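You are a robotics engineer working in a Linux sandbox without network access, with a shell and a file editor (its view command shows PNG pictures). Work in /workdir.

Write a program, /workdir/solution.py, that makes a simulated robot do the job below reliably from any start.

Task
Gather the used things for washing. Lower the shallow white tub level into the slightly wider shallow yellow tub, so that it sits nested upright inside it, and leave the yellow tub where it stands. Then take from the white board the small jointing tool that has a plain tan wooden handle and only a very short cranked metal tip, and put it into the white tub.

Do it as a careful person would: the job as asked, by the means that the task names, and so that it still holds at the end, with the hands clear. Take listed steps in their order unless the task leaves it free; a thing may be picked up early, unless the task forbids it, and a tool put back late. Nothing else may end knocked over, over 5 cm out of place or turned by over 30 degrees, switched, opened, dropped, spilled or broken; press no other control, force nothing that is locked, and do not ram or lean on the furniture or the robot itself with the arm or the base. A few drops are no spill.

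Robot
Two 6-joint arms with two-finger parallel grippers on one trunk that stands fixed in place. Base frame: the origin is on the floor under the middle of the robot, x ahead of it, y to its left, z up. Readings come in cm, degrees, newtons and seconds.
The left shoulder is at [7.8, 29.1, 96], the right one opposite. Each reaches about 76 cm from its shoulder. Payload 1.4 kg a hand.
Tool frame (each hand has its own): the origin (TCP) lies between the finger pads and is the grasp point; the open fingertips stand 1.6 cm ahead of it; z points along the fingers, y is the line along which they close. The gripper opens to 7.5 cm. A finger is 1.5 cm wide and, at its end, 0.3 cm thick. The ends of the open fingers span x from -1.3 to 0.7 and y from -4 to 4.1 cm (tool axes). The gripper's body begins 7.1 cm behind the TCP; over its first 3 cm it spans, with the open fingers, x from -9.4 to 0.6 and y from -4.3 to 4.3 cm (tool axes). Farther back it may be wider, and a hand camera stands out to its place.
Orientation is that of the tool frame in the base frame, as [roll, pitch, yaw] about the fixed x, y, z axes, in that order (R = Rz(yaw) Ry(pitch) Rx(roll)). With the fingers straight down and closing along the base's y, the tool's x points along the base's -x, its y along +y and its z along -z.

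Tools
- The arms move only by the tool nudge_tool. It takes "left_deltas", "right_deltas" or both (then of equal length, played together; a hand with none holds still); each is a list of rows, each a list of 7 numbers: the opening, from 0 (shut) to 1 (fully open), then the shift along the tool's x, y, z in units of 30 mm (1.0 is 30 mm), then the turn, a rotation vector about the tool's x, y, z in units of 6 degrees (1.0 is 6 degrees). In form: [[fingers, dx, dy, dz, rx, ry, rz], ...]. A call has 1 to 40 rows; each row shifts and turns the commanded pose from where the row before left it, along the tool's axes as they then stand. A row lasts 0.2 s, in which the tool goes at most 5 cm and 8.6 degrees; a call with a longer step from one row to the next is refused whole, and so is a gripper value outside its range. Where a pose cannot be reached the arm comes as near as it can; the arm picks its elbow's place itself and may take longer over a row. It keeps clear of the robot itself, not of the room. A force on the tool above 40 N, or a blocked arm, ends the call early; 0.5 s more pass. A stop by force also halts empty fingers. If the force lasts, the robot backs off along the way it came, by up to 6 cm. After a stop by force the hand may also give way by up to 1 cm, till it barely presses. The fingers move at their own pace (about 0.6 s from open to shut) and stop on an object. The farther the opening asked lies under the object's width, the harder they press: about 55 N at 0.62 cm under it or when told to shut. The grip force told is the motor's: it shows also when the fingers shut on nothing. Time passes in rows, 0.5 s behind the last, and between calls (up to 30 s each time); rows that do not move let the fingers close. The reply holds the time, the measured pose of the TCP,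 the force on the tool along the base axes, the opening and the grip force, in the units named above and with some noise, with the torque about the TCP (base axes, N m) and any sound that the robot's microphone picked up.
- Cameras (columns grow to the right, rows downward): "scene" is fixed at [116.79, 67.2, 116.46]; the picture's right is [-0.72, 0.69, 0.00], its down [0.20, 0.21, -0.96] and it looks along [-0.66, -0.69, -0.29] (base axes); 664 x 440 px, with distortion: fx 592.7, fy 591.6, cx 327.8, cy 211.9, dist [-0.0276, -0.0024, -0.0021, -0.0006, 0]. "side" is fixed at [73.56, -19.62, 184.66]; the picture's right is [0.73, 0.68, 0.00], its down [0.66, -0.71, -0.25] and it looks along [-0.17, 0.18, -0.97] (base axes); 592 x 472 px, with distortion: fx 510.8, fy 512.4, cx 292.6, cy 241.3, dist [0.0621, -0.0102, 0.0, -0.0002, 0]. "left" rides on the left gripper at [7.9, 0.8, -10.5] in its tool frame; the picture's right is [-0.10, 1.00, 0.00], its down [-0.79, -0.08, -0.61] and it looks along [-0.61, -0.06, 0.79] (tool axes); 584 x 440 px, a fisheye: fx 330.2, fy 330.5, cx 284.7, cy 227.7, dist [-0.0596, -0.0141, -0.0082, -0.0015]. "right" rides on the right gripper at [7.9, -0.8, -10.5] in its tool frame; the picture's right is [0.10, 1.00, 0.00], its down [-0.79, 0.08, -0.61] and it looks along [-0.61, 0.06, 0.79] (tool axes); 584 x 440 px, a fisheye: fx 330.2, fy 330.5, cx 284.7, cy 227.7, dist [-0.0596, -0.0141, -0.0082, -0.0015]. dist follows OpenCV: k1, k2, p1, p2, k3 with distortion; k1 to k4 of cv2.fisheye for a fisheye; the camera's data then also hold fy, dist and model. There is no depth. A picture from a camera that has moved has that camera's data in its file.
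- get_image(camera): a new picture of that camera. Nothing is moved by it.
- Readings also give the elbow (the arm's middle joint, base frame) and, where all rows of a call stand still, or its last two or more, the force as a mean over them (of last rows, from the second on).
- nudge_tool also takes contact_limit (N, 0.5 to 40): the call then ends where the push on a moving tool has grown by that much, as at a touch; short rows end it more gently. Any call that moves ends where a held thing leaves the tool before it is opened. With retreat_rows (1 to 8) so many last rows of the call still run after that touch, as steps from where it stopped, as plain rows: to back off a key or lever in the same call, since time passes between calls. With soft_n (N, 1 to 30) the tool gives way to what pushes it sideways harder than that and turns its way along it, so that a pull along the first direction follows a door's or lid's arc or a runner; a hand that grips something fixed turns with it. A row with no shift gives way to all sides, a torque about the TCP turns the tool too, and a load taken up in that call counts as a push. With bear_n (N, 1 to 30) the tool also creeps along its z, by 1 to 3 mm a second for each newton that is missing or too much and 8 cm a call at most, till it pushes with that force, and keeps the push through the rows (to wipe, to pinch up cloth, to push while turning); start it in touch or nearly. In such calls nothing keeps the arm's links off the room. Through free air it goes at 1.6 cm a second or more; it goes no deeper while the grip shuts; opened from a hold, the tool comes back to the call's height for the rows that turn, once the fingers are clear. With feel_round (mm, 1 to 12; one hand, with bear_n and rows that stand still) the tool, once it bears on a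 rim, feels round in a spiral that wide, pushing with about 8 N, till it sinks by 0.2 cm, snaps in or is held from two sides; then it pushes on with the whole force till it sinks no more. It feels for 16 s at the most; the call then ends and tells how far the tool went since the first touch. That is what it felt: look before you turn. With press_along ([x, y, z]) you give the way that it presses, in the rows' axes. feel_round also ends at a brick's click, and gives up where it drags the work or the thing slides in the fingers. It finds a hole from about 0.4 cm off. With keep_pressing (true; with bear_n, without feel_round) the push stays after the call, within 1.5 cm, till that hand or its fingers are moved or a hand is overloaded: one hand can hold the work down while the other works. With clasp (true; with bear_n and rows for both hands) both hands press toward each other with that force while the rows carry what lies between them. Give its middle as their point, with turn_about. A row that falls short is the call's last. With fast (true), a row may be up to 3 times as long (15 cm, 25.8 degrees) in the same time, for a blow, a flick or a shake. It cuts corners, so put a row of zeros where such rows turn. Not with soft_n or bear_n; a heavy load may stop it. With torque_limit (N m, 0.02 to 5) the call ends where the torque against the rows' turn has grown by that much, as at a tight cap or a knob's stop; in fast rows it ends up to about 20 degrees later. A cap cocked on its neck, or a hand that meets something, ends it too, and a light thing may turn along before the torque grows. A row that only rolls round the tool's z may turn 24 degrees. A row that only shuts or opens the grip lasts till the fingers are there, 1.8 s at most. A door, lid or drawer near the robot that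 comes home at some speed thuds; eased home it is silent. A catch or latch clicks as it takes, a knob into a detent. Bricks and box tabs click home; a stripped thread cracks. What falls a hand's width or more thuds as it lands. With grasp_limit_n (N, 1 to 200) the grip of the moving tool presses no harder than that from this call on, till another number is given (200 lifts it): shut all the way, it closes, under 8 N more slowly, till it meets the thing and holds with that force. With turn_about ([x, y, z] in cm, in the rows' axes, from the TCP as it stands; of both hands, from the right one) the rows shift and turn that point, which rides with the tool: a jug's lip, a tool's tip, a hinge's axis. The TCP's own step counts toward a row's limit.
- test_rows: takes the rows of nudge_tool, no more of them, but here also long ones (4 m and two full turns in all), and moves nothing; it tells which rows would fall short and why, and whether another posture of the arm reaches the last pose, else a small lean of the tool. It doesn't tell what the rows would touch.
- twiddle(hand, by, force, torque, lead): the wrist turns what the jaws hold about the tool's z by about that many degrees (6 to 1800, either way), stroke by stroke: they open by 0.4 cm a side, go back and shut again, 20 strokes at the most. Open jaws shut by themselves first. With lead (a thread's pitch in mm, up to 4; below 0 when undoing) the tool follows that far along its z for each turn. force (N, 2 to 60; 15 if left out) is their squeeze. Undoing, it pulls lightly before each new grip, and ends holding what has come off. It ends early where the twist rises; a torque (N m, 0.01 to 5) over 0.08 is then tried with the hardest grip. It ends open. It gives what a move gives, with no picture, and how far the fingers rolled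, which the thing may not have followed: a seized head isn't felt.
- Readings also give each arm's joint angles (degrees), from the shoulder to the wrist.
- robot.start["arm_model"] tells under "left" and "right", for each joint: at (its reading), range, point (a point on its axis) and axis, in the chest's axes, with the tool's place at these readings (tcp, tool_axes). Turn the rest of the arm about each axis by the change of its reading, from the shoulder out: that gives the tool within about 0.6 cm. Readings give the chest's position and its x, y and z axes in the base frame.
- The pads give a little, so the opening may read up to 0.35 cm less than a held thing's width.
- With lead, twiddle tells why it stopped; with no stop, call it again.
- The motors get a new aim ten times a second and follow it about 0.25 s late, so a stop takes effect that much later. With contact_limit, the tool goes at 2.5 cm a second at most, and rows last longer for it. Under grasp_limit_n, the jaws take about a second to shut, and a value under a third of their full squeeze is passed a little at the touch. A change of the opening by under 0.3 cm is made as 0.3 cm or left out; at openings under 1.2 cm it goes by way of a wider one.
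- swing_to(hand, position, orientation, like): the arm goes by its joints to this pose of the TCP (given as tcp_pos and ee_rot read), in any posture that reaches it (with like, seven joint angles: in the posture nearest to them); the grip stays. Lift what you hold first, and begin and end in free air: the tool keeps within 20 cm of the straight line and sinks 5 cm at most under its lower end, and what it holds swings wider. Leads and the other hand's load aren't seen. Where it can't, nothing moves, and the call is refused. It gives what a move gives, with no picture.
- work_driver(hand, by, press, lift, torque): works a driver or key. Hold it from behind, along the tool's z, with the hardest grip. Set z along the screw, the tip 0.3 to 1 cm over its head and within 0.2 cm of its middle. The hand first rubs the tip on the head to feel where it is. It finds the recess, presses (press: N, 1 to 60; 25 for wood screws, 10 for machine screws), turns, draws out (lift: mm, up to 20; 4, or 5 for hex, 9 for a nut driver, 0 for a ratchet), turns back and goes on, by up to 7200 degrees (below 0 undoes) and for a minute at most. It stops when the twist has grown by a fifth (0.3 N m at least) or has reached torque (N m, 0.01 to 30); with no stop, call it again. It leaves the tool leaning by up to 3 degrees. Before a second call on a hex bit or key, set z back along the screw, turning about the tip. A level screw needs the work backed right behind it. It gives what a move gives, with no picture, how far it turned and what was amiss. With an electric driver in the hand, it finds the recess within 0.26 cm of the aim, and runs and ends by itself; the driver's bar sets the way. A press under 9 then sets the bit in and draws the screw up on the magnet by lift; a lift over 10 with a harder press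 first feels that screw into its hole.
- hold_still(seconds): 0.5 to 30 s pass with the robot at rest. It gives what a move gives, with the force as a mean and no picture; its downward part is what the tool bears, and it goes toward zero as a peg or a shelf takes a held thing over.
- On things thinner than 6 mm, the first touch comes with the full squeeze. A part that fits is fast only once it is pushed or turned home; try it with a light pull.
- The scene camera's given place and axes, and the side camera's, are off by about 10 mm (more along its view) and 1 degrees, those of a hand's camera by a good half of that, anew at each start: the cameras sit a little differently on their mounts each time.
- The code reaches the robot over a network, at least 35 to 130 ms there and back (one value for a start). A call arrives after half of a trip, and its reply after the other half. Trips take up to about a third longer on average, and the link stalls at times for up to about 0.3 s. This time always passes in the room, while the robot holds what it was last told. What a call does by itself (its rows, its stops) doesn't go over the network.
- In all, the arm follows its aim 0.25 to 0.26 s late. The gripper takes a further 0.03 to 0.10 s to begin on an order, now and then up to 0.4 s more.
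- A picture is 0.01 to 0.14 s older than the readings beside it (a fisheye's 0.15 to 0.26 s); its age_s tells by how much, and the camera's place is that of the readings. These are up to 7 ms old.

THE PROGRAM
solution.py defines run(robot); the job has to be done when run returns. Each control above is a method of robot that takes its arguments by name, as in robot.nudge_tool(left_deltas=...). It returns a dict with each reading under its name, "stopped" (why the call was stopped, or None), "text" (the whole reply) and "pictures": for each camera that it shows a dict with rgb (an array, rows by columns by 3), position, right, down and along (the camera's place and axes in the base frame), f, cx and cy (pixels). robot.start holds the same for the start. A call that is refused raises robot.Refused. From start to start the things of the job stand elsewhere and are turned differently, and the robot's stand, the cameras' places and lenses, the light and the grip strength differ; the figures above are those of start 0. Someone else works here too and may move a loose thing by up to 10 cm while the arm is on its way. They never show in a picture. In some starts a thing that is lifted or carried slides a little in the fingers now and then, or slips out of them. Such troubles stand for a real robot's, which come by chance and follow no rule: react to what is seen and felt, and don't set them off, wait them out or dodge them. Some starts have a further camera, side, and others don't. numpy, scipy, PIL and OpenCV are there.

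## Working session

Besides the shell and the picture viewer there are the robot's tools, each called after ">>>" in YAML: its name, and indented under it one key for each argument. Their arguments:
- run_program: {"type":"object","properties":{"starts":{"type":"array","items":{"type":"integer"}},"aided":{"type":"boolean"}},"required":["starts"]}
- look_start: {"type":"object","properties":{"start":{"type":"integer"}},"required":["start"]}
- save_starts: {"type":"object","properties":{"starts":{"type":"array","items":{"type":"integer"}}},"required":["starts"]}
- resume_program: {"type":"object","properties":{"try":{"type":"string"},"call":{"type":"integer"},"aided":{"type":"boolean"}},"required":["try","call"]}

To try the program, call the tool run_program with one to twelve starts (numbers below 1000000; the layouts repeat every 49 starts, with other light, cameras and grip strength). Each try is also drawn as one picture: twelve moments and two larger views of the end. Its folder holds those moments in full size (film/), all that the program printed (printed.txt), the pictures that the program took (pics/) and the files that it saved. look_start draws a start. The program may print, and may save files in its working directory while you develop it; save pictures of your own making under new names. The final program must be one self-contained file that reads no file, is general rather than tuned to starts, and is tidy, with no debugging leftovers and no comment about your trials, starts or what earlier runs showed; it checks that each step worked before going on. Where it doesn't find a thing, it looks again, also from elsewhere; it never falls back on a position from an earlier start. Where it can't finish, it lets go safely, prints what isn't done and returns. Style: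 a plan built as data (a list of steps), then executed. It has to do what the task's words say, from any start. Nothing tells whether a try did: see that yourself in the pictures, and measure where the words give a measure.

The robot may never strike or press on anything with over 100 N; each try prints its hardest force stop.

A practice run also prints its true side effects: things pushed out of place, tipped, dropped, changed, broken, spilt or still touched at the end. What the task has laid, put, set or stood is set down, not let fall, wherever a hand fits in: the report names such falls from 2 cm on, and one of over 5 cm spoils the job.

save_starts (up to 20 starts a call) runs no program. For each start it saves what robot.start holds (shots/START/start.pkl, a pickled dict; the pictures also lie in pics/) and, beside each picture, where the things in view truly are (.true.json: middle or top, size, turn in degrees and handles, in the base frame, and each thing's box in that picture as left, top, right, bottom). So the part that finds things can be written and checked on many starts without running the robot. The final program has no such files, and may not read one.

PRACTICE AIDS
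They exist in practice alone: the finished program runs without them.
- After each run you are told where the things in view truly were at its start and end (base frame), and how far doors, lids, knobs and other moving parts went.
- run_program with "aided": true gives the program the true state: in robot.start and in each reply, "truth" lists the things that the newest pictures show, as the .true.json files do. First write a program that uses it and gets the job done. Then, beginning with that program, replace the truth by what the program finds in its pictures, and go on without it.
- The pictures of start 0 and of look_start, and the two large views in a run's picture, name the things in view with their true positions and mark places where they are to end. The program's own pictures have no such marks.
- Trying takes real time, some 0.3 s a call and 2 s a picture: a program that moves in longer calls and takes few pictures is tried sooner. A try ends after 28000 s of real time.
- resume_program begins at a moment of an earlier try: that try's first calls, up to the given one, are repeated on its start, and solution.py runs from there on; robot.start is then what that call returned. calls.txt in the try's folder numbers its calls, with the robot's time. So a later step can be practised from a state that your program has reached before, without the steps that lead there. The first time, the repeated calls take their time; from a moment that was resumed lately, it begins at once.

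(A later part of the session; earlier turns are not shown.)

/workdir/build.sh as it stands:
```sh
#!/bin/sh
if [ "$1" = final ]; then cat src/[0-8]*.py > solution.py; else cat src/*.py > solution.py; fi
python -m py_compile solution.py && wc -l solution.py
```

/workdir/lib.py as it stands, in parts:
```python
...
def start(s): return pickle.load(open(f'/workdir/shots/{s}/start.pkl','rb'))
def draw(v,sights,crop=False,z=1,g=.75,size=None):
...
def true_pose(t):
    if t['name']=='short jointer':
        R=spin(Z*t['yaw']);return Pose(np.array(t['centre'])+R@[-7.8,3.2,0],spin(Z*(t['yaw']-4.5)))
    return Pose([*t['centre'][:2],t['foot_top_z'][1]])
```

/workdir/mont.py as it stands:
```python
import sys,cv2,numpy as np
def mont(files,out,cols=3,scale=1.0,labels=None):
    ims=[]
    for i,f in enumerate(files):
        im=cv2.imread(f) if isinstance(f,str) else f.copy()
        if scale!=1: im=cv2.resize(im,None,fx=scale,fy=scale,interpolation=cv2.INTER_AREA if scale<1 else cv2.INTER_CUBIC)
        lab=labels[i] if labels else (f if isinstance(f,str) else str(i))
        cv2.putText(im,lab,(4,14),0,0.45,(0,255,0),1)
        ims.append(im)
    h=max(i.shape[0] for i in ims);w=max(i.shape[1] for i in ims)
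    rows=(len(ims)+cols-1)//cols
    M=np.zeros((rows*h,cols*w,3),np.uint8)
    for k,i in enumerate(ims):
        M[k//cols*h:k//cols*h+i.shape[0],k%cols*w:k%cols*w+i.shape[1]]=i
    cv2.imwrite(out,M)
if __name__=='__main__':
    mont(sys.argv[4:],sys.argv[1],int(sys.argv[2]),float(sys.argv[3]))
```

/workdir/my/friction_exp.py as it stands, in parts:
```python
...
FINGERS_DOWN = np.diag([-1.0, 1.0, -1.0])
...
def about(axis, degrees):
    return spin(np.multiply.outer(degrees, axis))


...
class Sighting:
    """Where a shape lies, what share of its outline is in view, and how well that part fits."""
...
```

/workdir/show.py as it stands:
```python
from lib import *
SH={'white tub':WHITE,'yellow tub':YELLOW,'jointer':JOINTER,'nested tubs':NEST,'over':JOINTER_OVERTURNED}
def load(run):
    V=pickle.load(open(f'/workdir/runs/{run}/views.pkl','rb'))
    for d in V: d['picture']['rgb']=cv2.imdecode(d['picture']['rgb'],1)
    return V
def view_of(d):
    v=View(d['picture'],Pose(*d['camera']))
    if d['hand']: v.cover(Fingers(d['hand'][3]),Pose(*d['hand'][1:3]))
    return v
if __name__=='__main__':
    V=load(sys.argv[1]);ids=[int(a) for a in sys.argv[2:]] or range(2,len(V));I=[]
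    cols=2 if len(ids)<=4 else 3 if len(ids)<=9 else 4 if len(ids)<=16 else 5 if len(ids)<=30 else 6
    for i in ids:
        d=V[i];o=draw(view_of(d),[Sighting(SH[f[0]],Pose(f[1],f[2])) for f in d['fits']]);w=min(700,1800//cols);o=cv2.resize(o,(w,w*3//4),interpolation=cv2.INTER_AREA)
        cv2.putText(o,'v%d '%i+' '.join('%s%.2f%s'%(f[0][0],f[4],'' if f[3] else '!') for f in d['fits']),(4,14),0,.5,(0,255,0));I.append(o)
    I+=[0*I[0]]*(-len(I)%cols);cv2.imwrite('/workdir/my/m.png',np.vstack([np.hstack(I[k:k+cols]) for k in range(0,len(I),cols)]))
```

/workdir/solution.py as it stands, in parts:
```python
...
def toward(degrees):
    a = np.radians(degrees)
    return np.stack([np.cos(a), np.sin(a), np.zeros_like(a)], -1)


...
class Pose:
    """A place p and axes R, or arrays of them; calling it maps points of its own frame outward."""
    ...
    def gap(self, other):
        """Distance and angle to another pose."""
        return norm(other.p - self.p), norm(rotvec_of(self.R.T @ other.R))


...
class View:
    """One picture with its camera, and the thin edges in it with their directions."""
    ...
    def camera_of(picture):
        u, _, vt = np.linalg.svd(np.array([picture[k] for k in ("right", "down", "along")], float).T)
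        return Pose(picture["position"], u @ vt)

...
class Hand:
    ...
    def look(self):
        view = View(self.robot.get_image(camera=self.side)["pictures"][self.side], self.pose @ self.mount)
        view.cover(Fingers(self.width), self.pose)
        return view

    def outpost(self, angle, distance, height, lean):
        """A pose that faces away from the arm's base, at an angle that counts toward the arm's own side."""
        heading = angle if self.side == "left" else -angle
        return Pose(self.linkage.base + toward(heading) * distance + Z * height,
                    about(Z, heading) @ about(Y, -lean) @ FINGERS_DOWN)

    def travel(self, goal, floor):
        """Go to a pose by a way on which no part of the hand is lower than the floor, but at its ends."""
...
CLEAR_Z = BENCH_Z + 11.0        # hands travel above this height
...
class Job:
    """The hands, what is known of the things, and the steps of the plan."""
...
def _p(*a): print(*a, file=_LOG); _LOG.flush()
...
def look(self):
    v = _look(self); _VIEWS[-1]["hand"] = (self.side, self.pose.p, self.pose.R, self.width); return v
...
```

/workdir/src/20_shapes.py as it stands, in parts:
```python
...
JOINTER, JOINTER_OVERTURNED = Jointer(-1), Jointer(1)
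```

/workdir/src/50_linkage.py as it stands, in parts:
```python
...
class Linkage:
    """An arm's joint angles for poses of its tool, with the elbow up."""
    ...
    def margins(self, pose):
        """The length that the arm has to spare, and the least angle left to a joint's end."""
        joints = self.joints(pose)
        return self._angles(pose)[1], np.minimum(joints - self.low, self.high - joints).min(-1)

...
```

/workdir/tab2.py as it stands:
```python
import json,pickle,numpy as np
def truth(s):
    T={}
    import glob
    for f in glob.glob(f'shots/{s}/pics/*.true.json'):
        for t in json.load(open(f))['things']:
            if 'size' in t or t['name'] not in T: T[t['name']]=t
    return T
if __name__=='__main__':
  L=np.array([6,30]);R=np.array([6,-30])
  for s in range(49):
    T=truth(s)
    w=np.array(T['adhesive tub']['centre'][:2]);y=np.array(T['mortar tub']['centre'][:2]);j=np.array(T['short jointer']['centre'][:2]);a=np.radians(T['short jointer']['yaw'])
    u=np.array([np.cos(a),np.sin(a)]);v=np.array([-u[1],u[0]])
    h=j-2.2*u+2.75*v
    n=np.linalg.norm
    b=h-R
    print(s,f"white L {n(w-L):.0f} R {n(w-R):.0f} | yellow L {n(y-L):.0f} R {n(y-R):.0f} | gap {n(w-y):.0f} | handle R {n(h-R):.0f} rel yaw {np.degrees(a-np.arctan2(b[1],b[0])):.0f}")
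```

View /workdir/my/m.png

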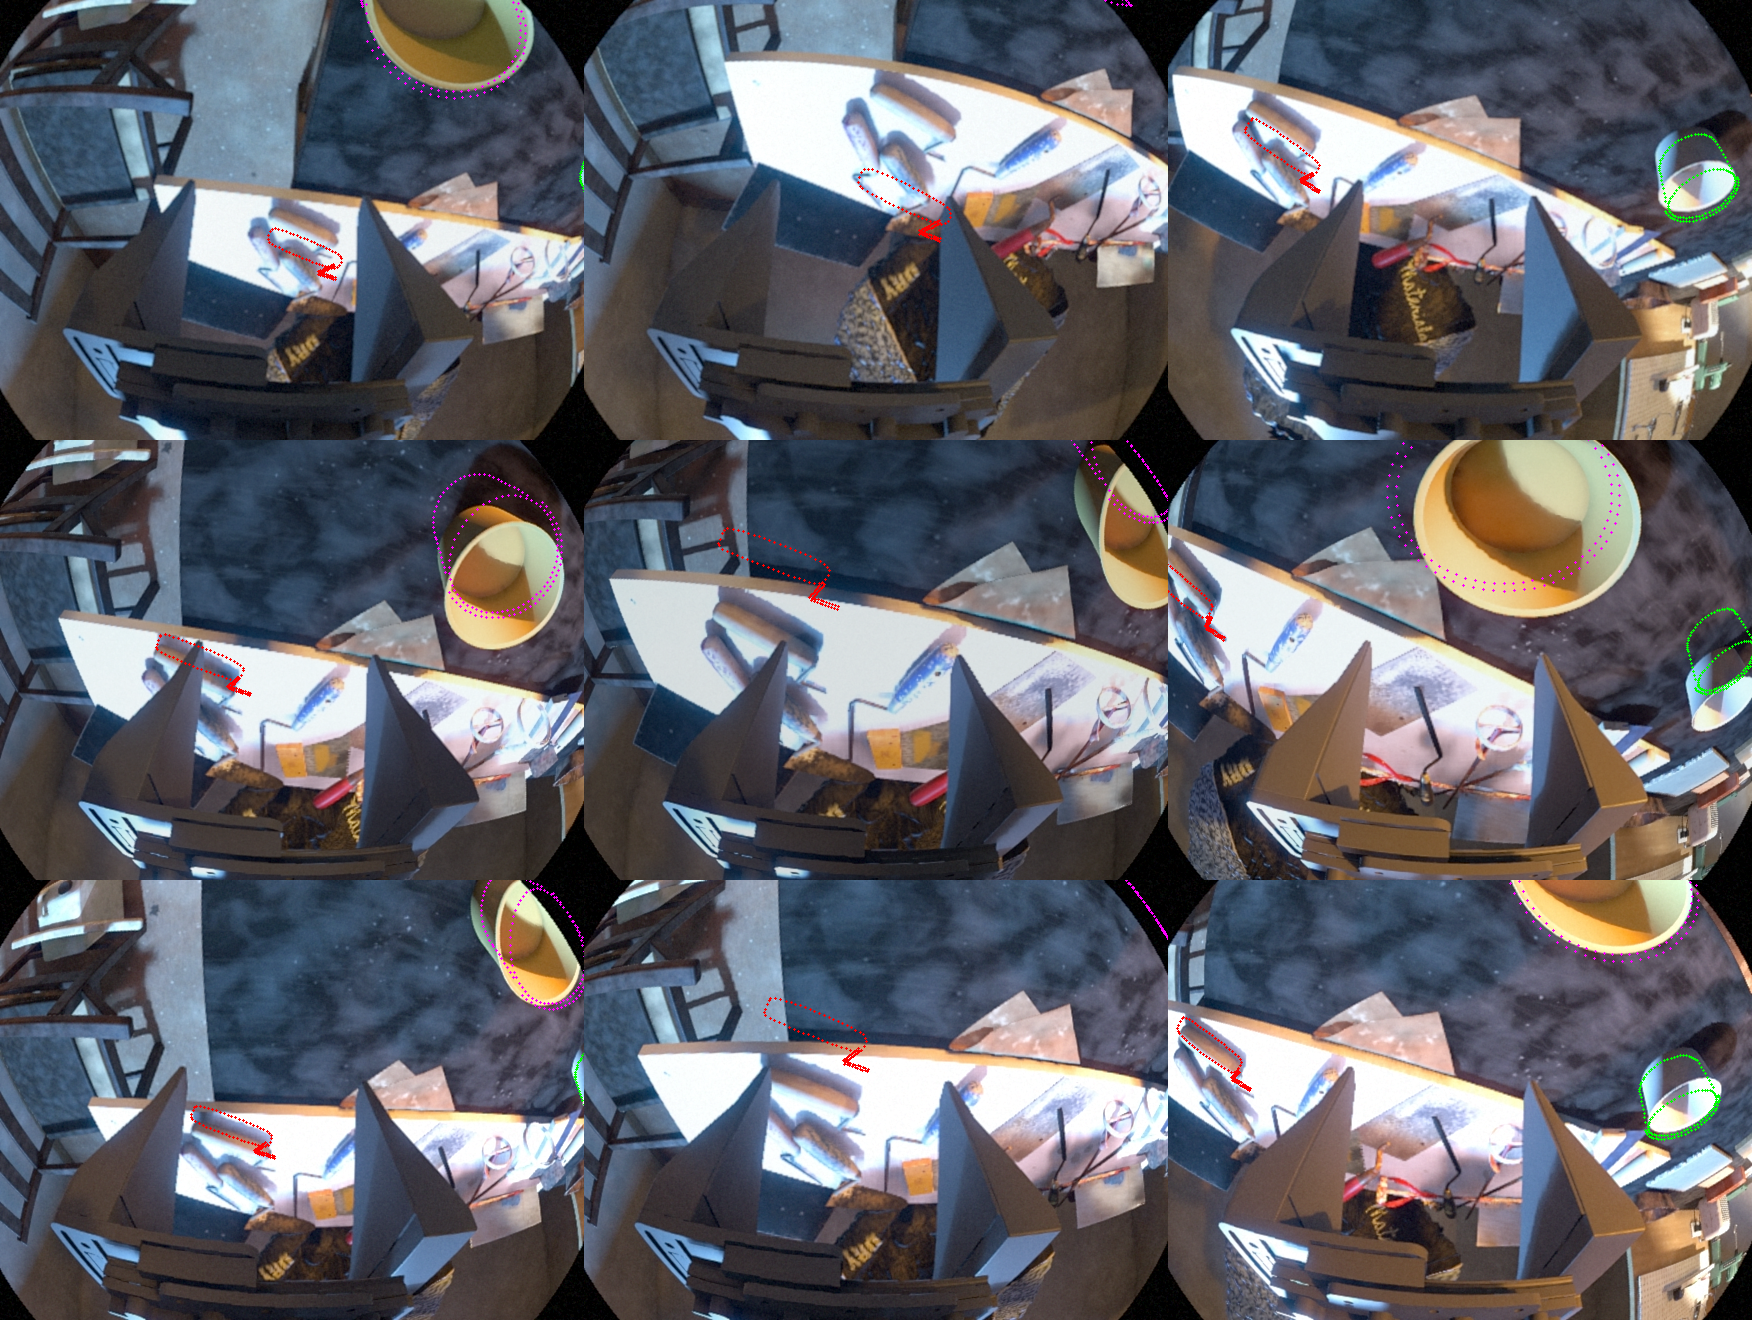

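```bash
cd /workdir; cat > j5.py <<'E'
from j3 import *
for run in ['013_start23','013_start26','013_start32','013_start4']:
    V=load(run)
    for d in V[2:]:
        a=View.camera_of(d['picture']);b=Pose(*d['camera']);print(run,np.array(a.gap(b)),d['picture'].get('age_s'),end=' | ')
    print()
print(V[2]['picture'].keys())
E
python j5.py; cat runs/013_start26/calls.txt | head; cat runs/013_start23/debug.txt | cut -c1-200 | head -8; tail -12 solution.py
```

```text
013_start23 [0.3  1.12] 0.254 | 013_start23 [0.15 1.22] 0.237 | 013_start23 [0.3  1.04] 0.233 | 013_start23 [0.32 1.08] 0.238 | 
013_start26 [0.74 0.45] 0.241 | 013_start26 [0.7  0.43] 0.232 | 013_start26 [0.65 0.51] 0.247 | 013_start26 [0.76 0.41] 0.232 | 
013_start32 [0.51 1.  ] 0.243 | 013_start32 [0.55 0.72] 0.256 | 013_start32 [0.49 0.93] 0.26 | 013_start32 [0.53 0.98] 0.25 | 
013_start4 [0.79 1.47] 0.175 | 013_start4 [0.81 1.47] 0.175 | 013_start4 [0.82 1.45] 0.182 | 013_start4 [0.81 1.51] 0.184 | 
dict_keys(['position', 'right', 'down', 'along', 'f', 'cx', 'cy', 'fy', 'dist', 'model', 'age_s', 'rgb'])
1 3.9 s nudge_tool
2 4.0 s get_image
3 6.2 s nudge_tool
4 6.3 s get_image
5 8.9 s nudge_tool
6 9.0 s get_image
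7 12.8 s nudge_tool
8 12.9 s get_image
  #1 t4 r n10 [ 47.55 -30.    96.05] w 7.5 g 0.0 F [-5.5, 0.7, -1.5]  
      err [-0.44  0.02  0.05] 0.5 margins 6.5 24
  #3 t6 r n6 [ 58.44 -29.84  93.31] w 7.5 g 0.0 F [8.2, 0.7, -1.1]  
      err [-0.55  0.18 -1.69] 3.2 margins 0.2 12
  #5 t9 r n8 [ 51.12 -12.07  96.54] w 7.5 g 0.1 F [-11.2, -4.9, -5.1]  
      err [ 0.63 -0.03  1.54] 4.3 margins 3.8 25
  #7 t13 r n14 [ 50.27 -48.09  95.74] w 7.5 g 0.0 F [-5.2, 3.5, -1.5]  
      err [-0.22 -0.09  0.74] 1.1 margins 3.8 25
def run(robot):
    t = time.process_time()
    try: _run(robot)
    finally:
        for v in _VIEWS:
            v["picture"] = dict(v["picture"], rgb=cv2.imencode(".png", v["picture"]["rgb"])[1])
        pickle.dump(_VIEWS, open("views.pkl", "wb")); print("cpu %.0f views %d" % (time.process_time() - t, len(_VIEWS)))

def _run(robot):
    job=Job(robot);h=job.hands[0]
    for post in ((0,42,96,15),(0,53,95,22),(-22,48,95,20),(22,48,95,20)):
        h.travel(h.outpost(*post),CLEAR_Z);h.look()
```

```bash
cd /workdir; ./build.sh; cat >> solution.py <<'E'

def _run(robot):
    job=Job(robot);h=job.hands[0]
    for post in ((0,42,96,15),(0,53,95,22),(-22,48,95,20),(0,60,92,45)):
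        h.travel(h.outpost(*post),CLEAR_Z)
        for k in range(8):
            r=robot.get_image(camera="right"); v=View(r["pictures"]["right"])
            _p("   t",r.get("t"),r.get("right_tcp_pos"),r.get("right_ee_rot"),r.get("right_joint angles"))
            if k in (3,5,6): 
                r=robot.hold_still(seconds=0.5 if k<6 else 2); _p("   hold t",r.get("t"),r.get("right_tcp_pos"),r.get("right_ee_rot"),r.get("right_force")); h.readings.update(r)
E
```

```text
1098 solution.py
```

>>> run_program:
  starts: [26]
  aided: true

```text
start 26: the program ran to its end; ended at 34 s after 48 calls; force stops 1, the hardest at 40 N; side effects: none; picture: runs/015_start26/film.png
truly, at the start (base frame, cm): adhesive tub middle [45.6, 28.6, 79.4], turned -89.0 degrees; mortar tub middle [46.6, -10.6, 79.7], turned -88.0 degrees; short jointer middle [72.4, -38.3, 79.2], turned 67.0 degrees; tan rag middle [61.3, -16.4, 76.5], its own corners [[63.8, -7.2, 76.9], [55.9, -19.4, 76.3], [64.0, -25.2, 76.7], [56.0, -13.2, 76.3]], 62% lying open; safety drawer middle [48.5, -8.2, 63.4], slid to 0.0 (shut 0.0, open 33.0)
truly, at the end (base frame, cm): adhesive tub middle [45.6, 28.6, 79.4], turned -89.0 degrees; mortar tub middle [46.6, -10.6, 79.7], turned -88.0 degrees; short jointer middle [72.4, -38.3, 79.2], turned 67.0 degrees; flat jointer middle [82.2, -24.4, 79.3], turned 6.0 degrees; tan rag middle [61.3, -16.4, 76.5], its own corners [[63.8, -7.2, 76.9], [55.9, -19.4, 76.3], [64.0, -25.2, 76.7], [56.0, -13.2, 76.3]], 62% lying open; pointing jointer middle [83.1, -42.2, 79.2], turned 31.0 degrees; tongue trowel middle [89.7, -31.6, 79.9], turned 59.0 degrees; bucket trowel middle [82.2, -10.4, 81.6], turned 161.0 degrees; notched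 spreader middle [90.6, -18.6, 78.5], turned 107.0 degrees; finishing trowel middle [97.8, -50.9, 80.3], turned -121.0 degrees; safety drawer middle [48.5, -8.2, 63.4], slid to 0.0 (shut 0.0, open 33.0); long jointer middle [85.7, 1.4, 81.0], turned -142.0 degrees; filler paddle middle [88.4, 11.1, 80.9], turned -160.0 degrees
truly, parts that move: safety drawer slides from 0 (shut) to 330 (open) mm: 0 at the start, 0 to 0 on the way, 0 at the end
cpu 3 views 34
```

```bash
cd /workdir; cut -c1-220 runs/015_start26/debug.txt; python -c "
from show import *
V=load('015_start26');I=[cv2.resize(V[k]['picture']['rgb'][...,::-1],(292,220)) for k in range(2,34)]
cv2.imwrite('my/m.png',np.vstack([np.hstack([I[k+j] for j in (0,1,2,4,6,7)]) for k in range(0,32,8)]))"
```

```text
  #1 t4 r n12 [ 47.77 -29.98  96.21] w 7.51 g 0.0 F [-5.3, -0.2, -1.2]  
      err [-0.24  0.02  0.21] 0.2 margins 6.5 24
   t None None None None
   t None None None None
   t None None None None
   t None None None None
   hold t 5.5 [47.78, -29.98, 96.21] [-179.9, 15.0, 179.9] [-5.1, -0.1, -2.1]
   t None None None None
   t None None None None
   hold t 6.8 [47.79, -29.98, 96.22] [-179.9, 15.0, 179.9] [-5.0, -1.3, -2.3]
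   t None None None None
   hold t 9.5 [47.8, -29.98, 96.22] [-179.9, 15.0, 179.9] [-4.1, 0.0, -1.8]
   t None None None None
  #10 t12 r n6 [ 59.39 -29.98  96.15] w 7.51 g 0.2 F [-8.4, 0.4, -1.8]  
      err [0.38 0.02 1.15] 2.0 margins 0.1 12
   t None None None None
   t None None None None
   t None None None None
   t None None None None
   hold t 13.3 [61.41, -30.01, 95.25] [179.8, 27.5, 179.7] [-22.4, -0.4, -10.1]
   t None None None None
   t None None None None
   hold t 14.2 [60.9, -29.92, 93.28] [179.8, 24.9, 179.8] [11.2, 0.1, 2.2]
   t None None None None
   hold t 16.9 [60.55, -29.94, 92.8] [179.8, 23.6, 179.8] [9.2, -1.0, 1.1]
   t None None None None
  #19 t20 r n8 [ 50.97 -11.93  95.76] w 7.51 g 0.1 F [11.1, 4.2, 3.7]  ['stops so far: 1, the hardest at 40 N']
      err [0.46 0.09 0.76] 1.6 margins 3.8 25
   t None None None None
   t None None None None
   t None None None None
   t None None None None
   hold t 21.1 [50.86, -11.98, 95.58] [-179.3, 21.1, -158.3] [10.7, 3.5, 3.4]
   t None None None None
   t None None None None
   hold t 22.4 [50.85, -11.99, 95.58] [-179.3, 21.1, -158.3] [10.3, 4.1, 2.6]
   t None None None None
   hold t 25.1 [50.85, -11.99, 95.59] [-179.3, 21.1, -158.3] [10.0, 4.3, 2.5]
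   t None None None None
  #28 t28 r n10 [ 65.95 -29.96  94.06] w 7.51 g 0.1 F [-6.6, -0.5, 0.0]  ['stops so far: 1, the hardest at 40 N']
      err [-0.06  0.04  2.06] 1.9 margins 4.7 61
   t None None None None
   t None None None None
   t None None None None
   t None None None None
   hold t 29.8 [65.96, -29.96, 94.07] [-179.9, 46.9, -179.8] [-5.9, 0.6, -0.3]
   t None None None None
   t None None None None
   hold t 31.1 [65.96, -29.96, 94.07] [-179.9, 46.9, -179.9] [-5.8, 0.8, 0.3]
   t None None None None
   hold t 33.8 [65.98, -29.96, 94.07] [-179.9, 46.9, -179.9] [-4.8, 0.2, -1.6]
   t None None None None
```

View /workdir/my/m.png

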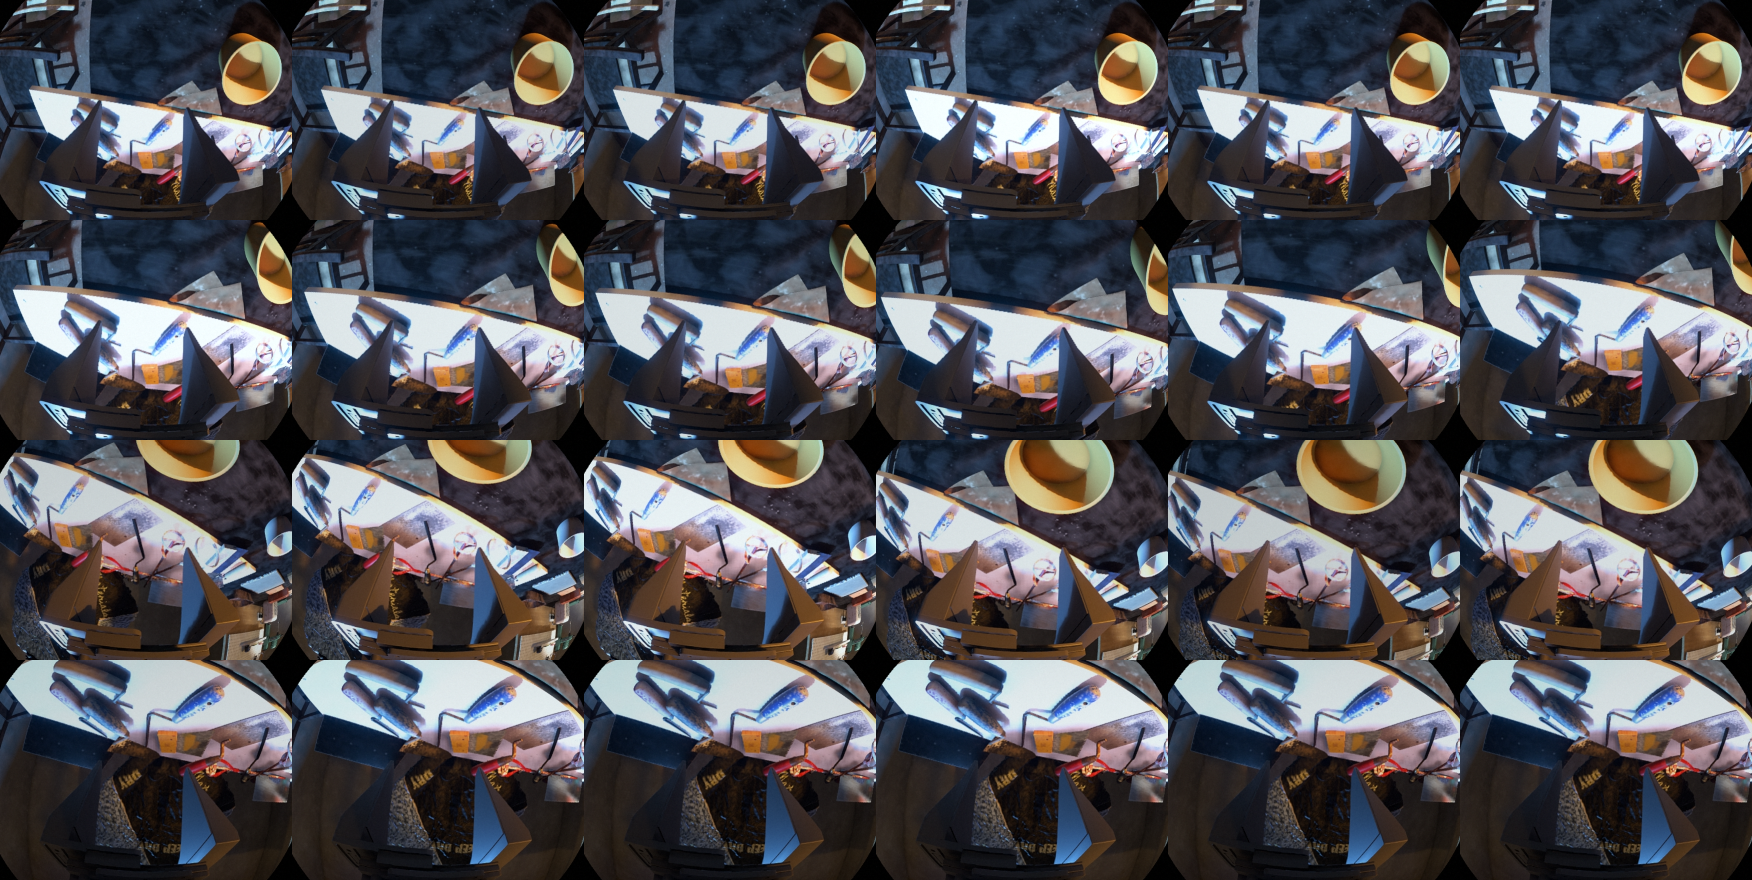

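```bash
cd /workdir; cat > j5.py <<'E'
from lib import *
np.set_printoptions(precision=1,suppress=True,linewidth=200)
d=start(26);L=Linkage(d['arm_model']['right'],np.array(d['chest position']));print(L.low,L.high,L.links,L.wrist,L.shoulder,L.base)
for lean in (0,10,20,30,40,50):
    out=[]
    for z in (86,89,92,96,100):
        D=np.arange(20,80,.5);P=Pose(L.base+np.outer(D,X)+Z*z,about(Y,-lean)@FINGERS_DOWN)
        P=Pose(P.p,np.broadcast_to(P.R,(len(D),3,3)));sp,an=L.margins(P);ok=(sp>4.5)&(an>8)
        if ok.any(): c=P[np.where(ok)[0][-1]]([7.9,0,-10.5]);out.append('z%d %.0f-%.0f cam %.0f,%.0f'%(z,D[ok][0],D[ok][-1],c[0],c[2]))
    print(lean,' | '.join(out))
E
python j5.py; cat t11.py
```

```text
[-148.  -88.    2.  -88.    2. -118.] [173. 118. 175.  88. 178. 118.] [26.4 25.2  7.4] [ -4.4   0.  -16.6] (1.9972477944178642+96j) [  6. -30.   0.]
0 z86 20-42 cam 41,96 | z89 20-42 cam 40,100 | z92 20-40 cam 38,102 | z96 20-36 cam 35,106 | z100 22-24 cam 22,110
10 z86 20-46 cam 43,95 | z89 20-46 cam 42,98 | z92 20-44 cam 40,101 | z96 20-42 cam 38,105 | z100 20-39 cam 35,109
20 z86 20-51 cam 46,93 | z89 20-50 cam 44,96 | z92 20-48 cam 43,99 | z96 20-46 cam 41,103 | z100 20-44 cam 38,107
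30 z86 20-55 cam 49,91 | z89 20-54 cam 48,94 | z92 20-53 cam 47,97 | z96 20-51 cam 45,101 | z100 20-48 cam 42,105
40 z86 20-60 cam 53,89 | z89 20-58 cam 52,92 | z92 20-58 cam 51,95 | z96 20-56 cam 49,99 | z100 20-54 cam 47,103
50 z86 26-64 cam 56,87 | z89 20-63 cam 56,90 | z92 20-62 cam 55,93 | z96 20-60 cam 53,97 | z100 20-58 cam 51,101
from lib import *
np.set_printoptions(precision=1,suppress=True,linewidth=170)
_c=cheapest
def cheapest(*a):
    global last
    r=_c(*a);last=r[0];return r
import lib;lib.cheapest=cheapest
for s in range(49):
    T=truth(s);d=start(s);L={k:Linkage(d['arm_model'][k],np.array(d['chest position'])) for k in('left','right')}
    w,y,j=[true_pose(T[n]) for n in('adhesive tub','mortar tub','short jointer')]
    t=time.time();o=[]
    for k in L:
        c,g,turn=plan_tub(L[k],w,y);o.append((c,k,last,L[k].margins(w@g)[0]))
    c,k,x,sp=min(o,key=lambda a:a[0]);t=time.time()-t
    c2,g,op=plan_jointer(L['right'],Sighting(JOINTER,j),y.raised(.2));x2=last
    c3,p=plan_laying(L['right'],JOINTER,g,y.raised(.2))
    print('%2d %5s %4.1f'%(s,k,c),x,'%.1f'%sp,'| R%.0f %.1f'%(norm((y.p-L['right'].base)[:2]),c2),x2[:7],'%.1f drop %.1f'%(c3,p(JOINTER.middle)[2]+2.5),last[:3])
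print(t)
```

```bash
cd /workdir; ./build.sh; cat >> solution.py <<'E'

def _run(robot):
    job=Job(robot);h=job.hands[0]
    for post in ((0,40,97,10,0),(0,47,92,20,0),(0,53,100,38,0),(-25,42,96,12,0),(22,42,96,12,0),(18,50,94,25,60)):
        p=h.outpost(*post[:4]);p=Pose(p.p,p.R@about(Z,-post[4]))
        h.travel(p,CLEAR_Z);h.look()
E
python -c "
from lib import *
d=start(26);L=Linkage(d['arm_model']['right'],np.array(d['chest position']))
for r in(-60,60):
  p=Pose(L.base+toward(-18)*50+Z*94,about(Z,-18)@about(Y,-25)@FINGERS_DOWN@about(Z,r));print(L.margins(p),p([7.9,0,-10.5]),p.R@[-.61,0,.79])"
```

```text
1098 solution.py
(np.float64(6.569587814423954), np.float64(39.279421986168956)) [ 43.82364728 -49.48008347 101.84688963] [ 0.74366858  0.31382916 -0.58708458]
(np.float64(6.559718596468386), np.float64(39.256804201063005)) [ 48.05198904 -36.46658563 101.84688963] [ 0.41717636 -0.69101055 -0.58708458]
```

>>> run_program:
  starts: [23,26,32,46,72,75,81,0,2,3,13,44]
  aided: true

```text
start 23: the program ran to its end; ended at 19 s after 12 calls; force stops 0; side effects: none; picture: runs/016_start23/film.png
truly, at the start (base frame, cm): adhesive tub middle [48.6, 24.2, 79.4], turned 132.0 degrees; mortar tub middle [39.5, -18.9, 79.7], turned 166.0 degrees; short jointer middle [77.4, -23.3, 79.2], turned 67.0 degrees
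truly, at the end (base frame, cm): adhesive tub middle [48.6, 24.2, 79.4], turned 132.0 degrees; mortar tub middle [39.5, -18.9, 79.7], turned 166.0 degrees; short jointer middle [77.4, -23.3, 79.2], turned 67.0 degrees; pointing jointer middle [88.1, -27.2, 79.2], turned 31.0 degrees
truly, parts that move: safety drawer slides from 0 (shut) to 330 (open) mm: 0 at the start, 0 to 0 on the way, 0 at the end
cpu 1 views 8

start 26: the program ran to its end; ended at 19 s after 12 calls; force stops 0; side effects: none; picture: runs/016_start26/film.png
truly, at the start (base frame, cm): adhesive tub middle [45.6, 28.6, 79.4], turned -89.0 degrees; mortar tub middle [46.6, -10.6, 79.7], turned -88.0 degrees; short jointer middle [72.4, -38.3, 79.2], turned 67.0 degrees; tan rag middle [61.3, -16.4, 76.5], its own corners [[63.8, -7.2, 76.9], [55.9, -19.4, 76.3], [64.0, -25.2, 76.7], [56.0, -13.2, 76.3]], 62% lying open; safety drawer middle [48.5, -8.2, 63.4], slid to 0.0 (shut 0.0, open 33.0)
truly, at the end (base frame, cm): adhesive tub middle [45.6, 28.6, 79.4], turned -89.0 degrees; mortar tub middle [46.6, -10.6, 79.7], turned -88.0 degrees; short jointer middle [72.4, -38.3, 79.2], turned 67.0 degrees; pointing jointer middle [83.1, -42.2, 79.2], turned 31.0 degrees; tan rag middle [61.3, -16.4, 76.5], its own corners [[63.8, -7.2, 76.9], [55.9, -19.4, 76.3], [64.0, -25.2, 76.7], [56.0, -13.2, 76.3]], 62% lying open; flat jointer middle [82.2, -24.4, 79.3], turned 6.0 degrees; tongue trowel middle [89.7, -31.6, 79.9], turned 59.0 degrees
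truly, parts that move: safety drawer slides from 0 (shut) to 330 (open) mm: 0 at the start, 0 to 0 on the way, 0 at the end
cpu 1 views 8

start 32: the program ran to its end; ended at 19 s after 12 calls; force stops 0; side effects: none; picture: runs/016_start32/film.png
truly, at the start (base frame, cm): adhesive tub middle [53.3, 26.2, 79.4], turned 130.0 degrees; mortar tub middle [38.8, -6.3, 79.7], turned -114.0 degrees; short jointer middle [77.4, -33.3, 79.2], turned 67.0 degrees; tan rag middle [66.3, -11.4, 76.5], its own corners [[68.8, -2.2, 76.9], [60.9, -14.4, 76.3], [69.0, -20.2, 76.7], [61.0, -8.2, 76.3]], 62% lying open
truly, at the end (base frame, cm): adhesive tub middle [53.3, 26.2, 79.4], turned 130.0 degrees; mortar tub middle [38.8, -6.3, 79.7], turned -114.0 degrees; short jointer middle [77.4, -33.3, 79.2], turned 67.0 degrees; pointing jointer middle [88.1, -37.2, 79.2], turned 31.0 degrees; tan rag middle [66.3, -11.4, 76.5], its own corners [[68.8, -2.2, 76.9], [60.9, -14.4, 76.3], [69.0, -20.2, 76.7], [61.0, -8.2, 76.3]], 62% lying open; flat jointer middle [87.2, -19.4, 79.3], turned 6.0 degrees
truly, parts that move: safety drawer slides from 0 (shut) to 330 (open) mm: 0 at the start, 0 to 0 on the way, 0 at the end
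cpu 1 views 8

start 46: the program ran to its end; ended at 19 s after 12 calls; force stops 0; side effects: none; picture: runs/016_start46/film.png
truly, at the start (base frame, cm): adhesive tub middle [43.6, 18.2, 79.4], turned 63.0 degrees; mortar tub middle [34.7, -17.4, 79.7], turned 163.0 degrees; short jointer middle [72.4, -28.3, 79.2], turned 67.0 degrees; fixings drawer middle [48.5, 49.2, 63.4], slid to 0.0 (shut 0.0, open 33.0); tan rag middle [61.3, -6.4, 76.5], its own corners [[63.8, 2.8, 76.9], [55.9, -9.4, 76.3], [64.0, -15.2, 76.7], [56.0, -3.2, 76.3]], 62% lying open
truly, at the end (base frame, cm): adhesive tub middle [43.6, 18.2, 79.4], turned 63.0 degrees; mortar tub middle [34.7, -17.4, 79.7], turned 163.0 degrees; short jointer middle [72.4, -28.3, 79.2], turned 67.0 degrees; pointing jointer middle [83.1, -32.2, 79.2], turned 31.0 degrees; flat jointer middle [82.2, -14.4, 79.3], turned 6.0 degrees; tan rag middle [61.3, -6.4, 76.5], its own corners [[63.8, 2.8, 76.9], [55.9, -9.4, 76.3], [64.0, -15.2, 76.7], [56.0, -3.2, 76.3]], 62% lying open; fixings drawer middle [48.5, 49.2, 63.4], slid to 0.0 (shut 0.0, open 33.0); tongue trowel middle [89.7, -21.6, 79.9], turned 59.0 degrees
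truly, parts that move: fixings drawer slides from 0 (shut) to 330 (open) mm: 0 at the start, 0 to 0 on the way, 0 at the end; safety drawer slides from 0 (shut) to 330 (open) mm: 0 at the start, 0 to 0 on the way, 0 at the end
cpu 1 views 8

start 72: the program ran to its end; ended at 20 s after 12 calls; force stops 0; side effects: none; picture: runs/016_start72/film.png
truly, at the start (base frame, cm): adhesive tub middle [48.6, 24.2, 79.4], turned 132.0 degrees; mortar tub middle [39.5, -18.9, 79.7], turned 166.0 degrees; short jointer middle [77.4, -23.3, 79.2], turned 67.0 degrees
truly, at the end (base frame, cm): adhesive tub middle [48.6, 24.2, 79.4], turned 132.0 degrees; mortar tub middle [39.5, -18.9, 79.7], turned 166.0 degrees; short jointer middle [77.4, -23.3, 79.2], turned 67.0 degrees; pointing jointer middle [88.1, -27.2, 79.2], turned 31.0 degrees
truly, parts that move: safety drawer slides from 0 (shut) to 330 (open) mm: 0 at the start, 0 to 0 on the way, 0 at the end
cpu 1 views 8

start 75: the program ran to its end; ended at 20 s after 12 calls; force stops 0; side effects: none; picture: runs/016_start75/film.png
truly, at the start (base frame, cm): adhesive tub middle [45.6, 28.6, 79.4], turned -89.0 degrees; mortar tub middle [46.6, -10.6, 79.7], turned -88.0 degrees; short jointer middle [72.4, -38.3, 79.2], turned 67.0 degrees; tan rag middle [61.3, -16.3, 76.5], its own corners [[63.8, -7.2, 76.9], [55.9, -19.4, 76.3], [64.0, -25.2, 76.7], [56.0, -13.2, 76.3]], 62% lying open; safety drawer middle [48.5, -8.2, 63.4], slid to 0.0 (shut 0.0, open 33.0)
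truly, at the end (base frame, cm): adhesive tub middle [45.6, 28.6, 79.4], turned -89.0 degrees; mortar tub middle [46.6, -10.6, 79.7], turned -88.0 degrees; short jointer middle [72.4, -38.3, 79.2], turned 67.0 degrees; pointing jointer middle [83.1, -42.2, 79.2], turned 31.0 degrees; tan rag middle [61.3, -16.3, 76.5], its own corners [[63.8, -7.2, 76.9], [55.9, -19.4, 76.3], [64.0, -25.2, 76.7], [56.0, -13.2, 76.3]], 62% lying open; flat jointer middle [82.2, -24.3, 79.3], turned 6.0 degrees; tongue trowel middle [89.7, -31.6, 79.9], turned 59.0 degrees
truly, parts that move: safety drawer slides from 0 (shut) to 330 (open) mm: 0 at the start, 0 to 0 on the way, 0 at the end
cpu 1 views 8

start 81: the program ran to its end; ended at 19 s after 12 calls; force stops 0; side effects: none; picture: runs/016_start81/film.png
truly, at the start (base frame, cm): adhesive tub middle [53.3, 26.2, 79.4], turned 130.0 degrees; mortar tub middle [38.8, -6.3, 79.7], turned -114.0 degrees; short jointer middle [77.4, -33.3, 79.2], turned 67.0 degrees
truly, at the end (base frame, cm): adhesive tub middle [53.3, 26.2, 79.4], turned 130.0 degrees; mortar tub middle [38.8, -6.3, 79.7], turned -114.0 degrees; short jointer middle [77.4, -33.3, 79.2], turned 67.0 degrees; pointing jointer middle [88.1, -37.2, 79.2], turned 31.0 degrees; tan rag middle [66.3, -11.4, 76.5], its own corners [[68.8, -2.2, 76.9], [60.9, -14.4, 76.3], [69.0, -20.2, 76.7], [61.0, -8.2, 76.3]], 62% lying open; flat jointer middle [87.2, -19.4, 79.3], turned 6.0 degrees
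truly, parts that move: safety drawer slides from 0 (shut) to 330 (open) mm: 0 at the start, 0 to 0 on the way, 0 at the end
cpu 1 views 8

start 0: the program ran to its end; ended at 20 s after 12 calls; force stops 0; side effects: none; picture: runs/016_start0/film.png
truly, at the start (base frame, cm): adhesive tub middle [79.0, 19.3, 79.4], turned 179.0 degrees; mortar tub middle [63.0, 4.7, 79.7], turned -143.0 degrees; short jointer middle [63.0, -32.3, 79.2], turned 22.0 degrees
truly, at the end (base frame, cm): adhesive tub middle [79.0, 19.3, 79.4], turned 179.0 degrees; mortar tub middle [63.0, 4.7, 79.7], turned -143.0 degrees; short jointer middle [63.0, -32.3, 79.2], turned 22.0 degrees; pointing jointer middle [67.8, -42.6, 79.2], turned -14.0 degrees; finishing trowel middle [72.1, -59.2, 80.3], turned -166.0 degrees; tongue trowel middle [80.0, -39.8, 79.9], turned 14.0 degrees; flat jointer middle [79.8, -29.4, 79.3], turned -39.0 degrees; notched spreader middle [89.8, -31.2, 78.5], turned 62.0 degrees; tan rag middle [70.7, -8.9, 76.5], its own corners [[78.9, -4.2, 76.9], [64.7, -7.3, 76.3], [66.3, -17.0, 76.7], [69.2, -3.0, 76.3]], 62% lying open
truly, parts that move: safety drawer slides from 0 (shut) to 330 (open) mm: 0 at the start, 0 to 0 on the way, 0 at the end
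cpu 1 views 8

start 2: the program ran to its end; ended at 20 s after 12 calls; force stops 0; side effects: none; picture: runs/016_start2/film.png
truly, at the start (base frame, cm): adhesive tub middle [65.0, 15.2, 79.4], turned 124.0 degrees; mortar tub middle [41.7, -0.1, 79.7], turned -47.0 degrees; short jointer middle [66.5, -28.8, 79.2], turned 22.0 degrees
truly, at the end (base frame, cm): adhesive tub middle [65.0, 15.2, 79.4], turned 124.0 degrees; mortar tub middle [41.7, -0.1, 79.7], turned -47.0 degrees; short jointer middle [66.5, -28.8, 79.2], turned 22.0 degrees; pointing jointer middle [71.3, -39.1, 79.2], turned -14.0 degrees; finishing trowel middle [75.7, -55.6, 80.3], turned -166.0 degrees; tongue trowel middle [83.5, -36.3, 79.9], turned 14.0 degrees; flat jointer middle [83.4, -25.9, 79.3], turned -39.0 degrees
cpu 1 views 8

start 3: the program ran to its end; ended at 19 s after 12 calls; force stops 0; side effects: none; picture: runs/016_start3/film.png
truly, at the start (base frame, cm): adhesive tub middle [64.4, 28.8, 79.4], turned 168.0 degrees; mortar tub middle [55.8, 5.9, 79.7], turned 127.0 degrees; short jointer middle [55.9, -32.3, 79.2], turned 22.0 degrees
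truly, at the end (base frame, cm): adhesive tub middle [64.4, 28.8, 79.4], turned 168.0 degrees; mortar tub middle [55.8, 5.9, 79.7], turned 127.0 degrees; short jointer middle [55.9, -32.3, 79.2], turned 22.0 degrees; pointing jointer middle [60.7, -42.6, 79.2], turned -14.0 degrees; finishing trowel middle [65.1, -59.2, 80.3], turned -166.0 degrees; tongue trowel middle [72.9, -39.9, 79.9], turned 14.0 degrees; flat jointer middle [72.8, -29.4, 79.3], turned -39.0 degrees; notched spreader middle [82.8, -31.2, 78.5], turned 62.0 degrees; tan rag middle [63.6, -9.0, 76.5], its own corners [[71.8, -4.2, 76.9], [57.6, -7.3, 76.3], [59.3, -17.1, 76.7], [62.1, -3.0, 76.3]], 62% lying open; bucket trowel middle [82.6, -19.5, 81.6], turned 116.0 degrees
truly, parts that move: safety drawer slides from 0 (shut) to 330 (open) mm: 0 at the start, 0 to 0 on the way, 0 at the end
cpu 1 views 8

start 13: the program ran to its end; ended at 19 s after 12 calls; force stops 0; side effects: none; picture: runs/016_start13/film.png
truly, at the start (base frame, cm): adhesive tub middle [65.5, 21.0, 79.4], turned -58.0 degrees; mortar tub middle [43.9, -8.5, 79.7], turned -152.0 degrees; short jointer middle [55.9, -25.2, 79.2], turned 22.0 degrees
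truly, at the end (base frame, cm): adhesive tub middle [65.5, 21.0, 79.4], turned -58.0 degrees; mortar tub middle [43.9, -8.5, 79.7], turned -152.0 degrees; short jointer middle [55.9, -25.2, 79.2], turned 22.0 degrees; finishing trowel middle [65.1, -52.1, 80.3], turned -166.0 degrees; pointing jointer middle [60.7, -35.5, 79.2], turned -14.0 degrees; tongue trowel middle [72.9, -32.8, 79.9], turned 14.0 degrees; flat jointer middle [72.8, -22.3, 79.3], turned -39.0 degrees; notched spreader middle [82.8, -24.1, 78.5], turned 62.0 degrees
truly, parts that move: safety drawer slides from 0 (shut) to 330 (open) mm: 0 at the start, 0 to 0 on the way, 0 at the end
cpu 1 views 8

start 44: the program ran to its end; ended at 19 s after 12 calls; force stops 0; side effects: none; picture: runs/016_start44/film.png
truly, at the start (base frame, cm): adhesive tub middle [59.5, 11.3, 79.4], turned -115.0 degrees; mortar tub middle [37.3, -1.6, 79.7], turned -77.0 degrees; short jointer middle [55.9, -32.3, 79.2], turned 22.0 degrees; tan rag middle [63.6, -8.9, 76.5], its own corners [[71.8, -4.2, 76.9], [57.6, -7.3, 76.3], [59.3, -17.0, 76.7], [62.1, -3.0, 76.3]], 62% lying open
truly, at the end (base frame, cm): adhesive tub middle [59.5, 11.3, 79.4], turned -115.0 degrees; mortar tub middle [37.3, -1.6, 79.7], turned -77.0 degrees; short jointer middle [55.9, -32.3, 79.2], turned 22.0 degrees; pointing jointer middle [60.7, -42.6, 79.2], turned -14.0 degrees; finishing trowel middle [65.1, -59.2, 80.3], turned -166.0 degrees; tongue trowel middle [72.9, -39.9, 79.9], turned 14.0 degrees; flat jointer middle [72.8, -29.4, 79.3], turned -39.0 degrees; notched spreader middle [82.8, -31.2, 78.5], turned 62.0 degrees; tan rag middle [63.6, -8.9, 76.5], its own corners [[71.8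, -4.2, 76.9], [57.6, -7.3, 76.3], [59.3, -17.0, 76.7], [62.1, -3.0, 76.3]], 62% lying open; bucket trowel middle [82.6, -19.5, 81.6], turned 116.0 degrees
truly, parts that move: safety drawer slides from 0 (shut) to 330 (open) mm: 0 at the start, 0 to 0 on the way, 0 at the end
cpu 1 views 8
```

```bash
cd /workdir; cat > j5.py <<'E'
from j3 import *
I=[]
for run in ['016_start23','016_start26','016_start32','016_start46','016_start13']:
    s=int(run.split('start')[1]);T=truth(s%49);tp=true_pose(T['short jointer']);V=load(run)
    I.append(np.hstack([cv2.resize(draw(view_of(V[k]),[Sighting(JOINTER,tp)],g=1)[:330],(440,250),interpolation=cv2.INTER_AREA) for k in (2,3,4,7)]))
cv2.imwrite('my/m.png',np.vstack(I))
E
python j5.py
```

```text
(no output)
```

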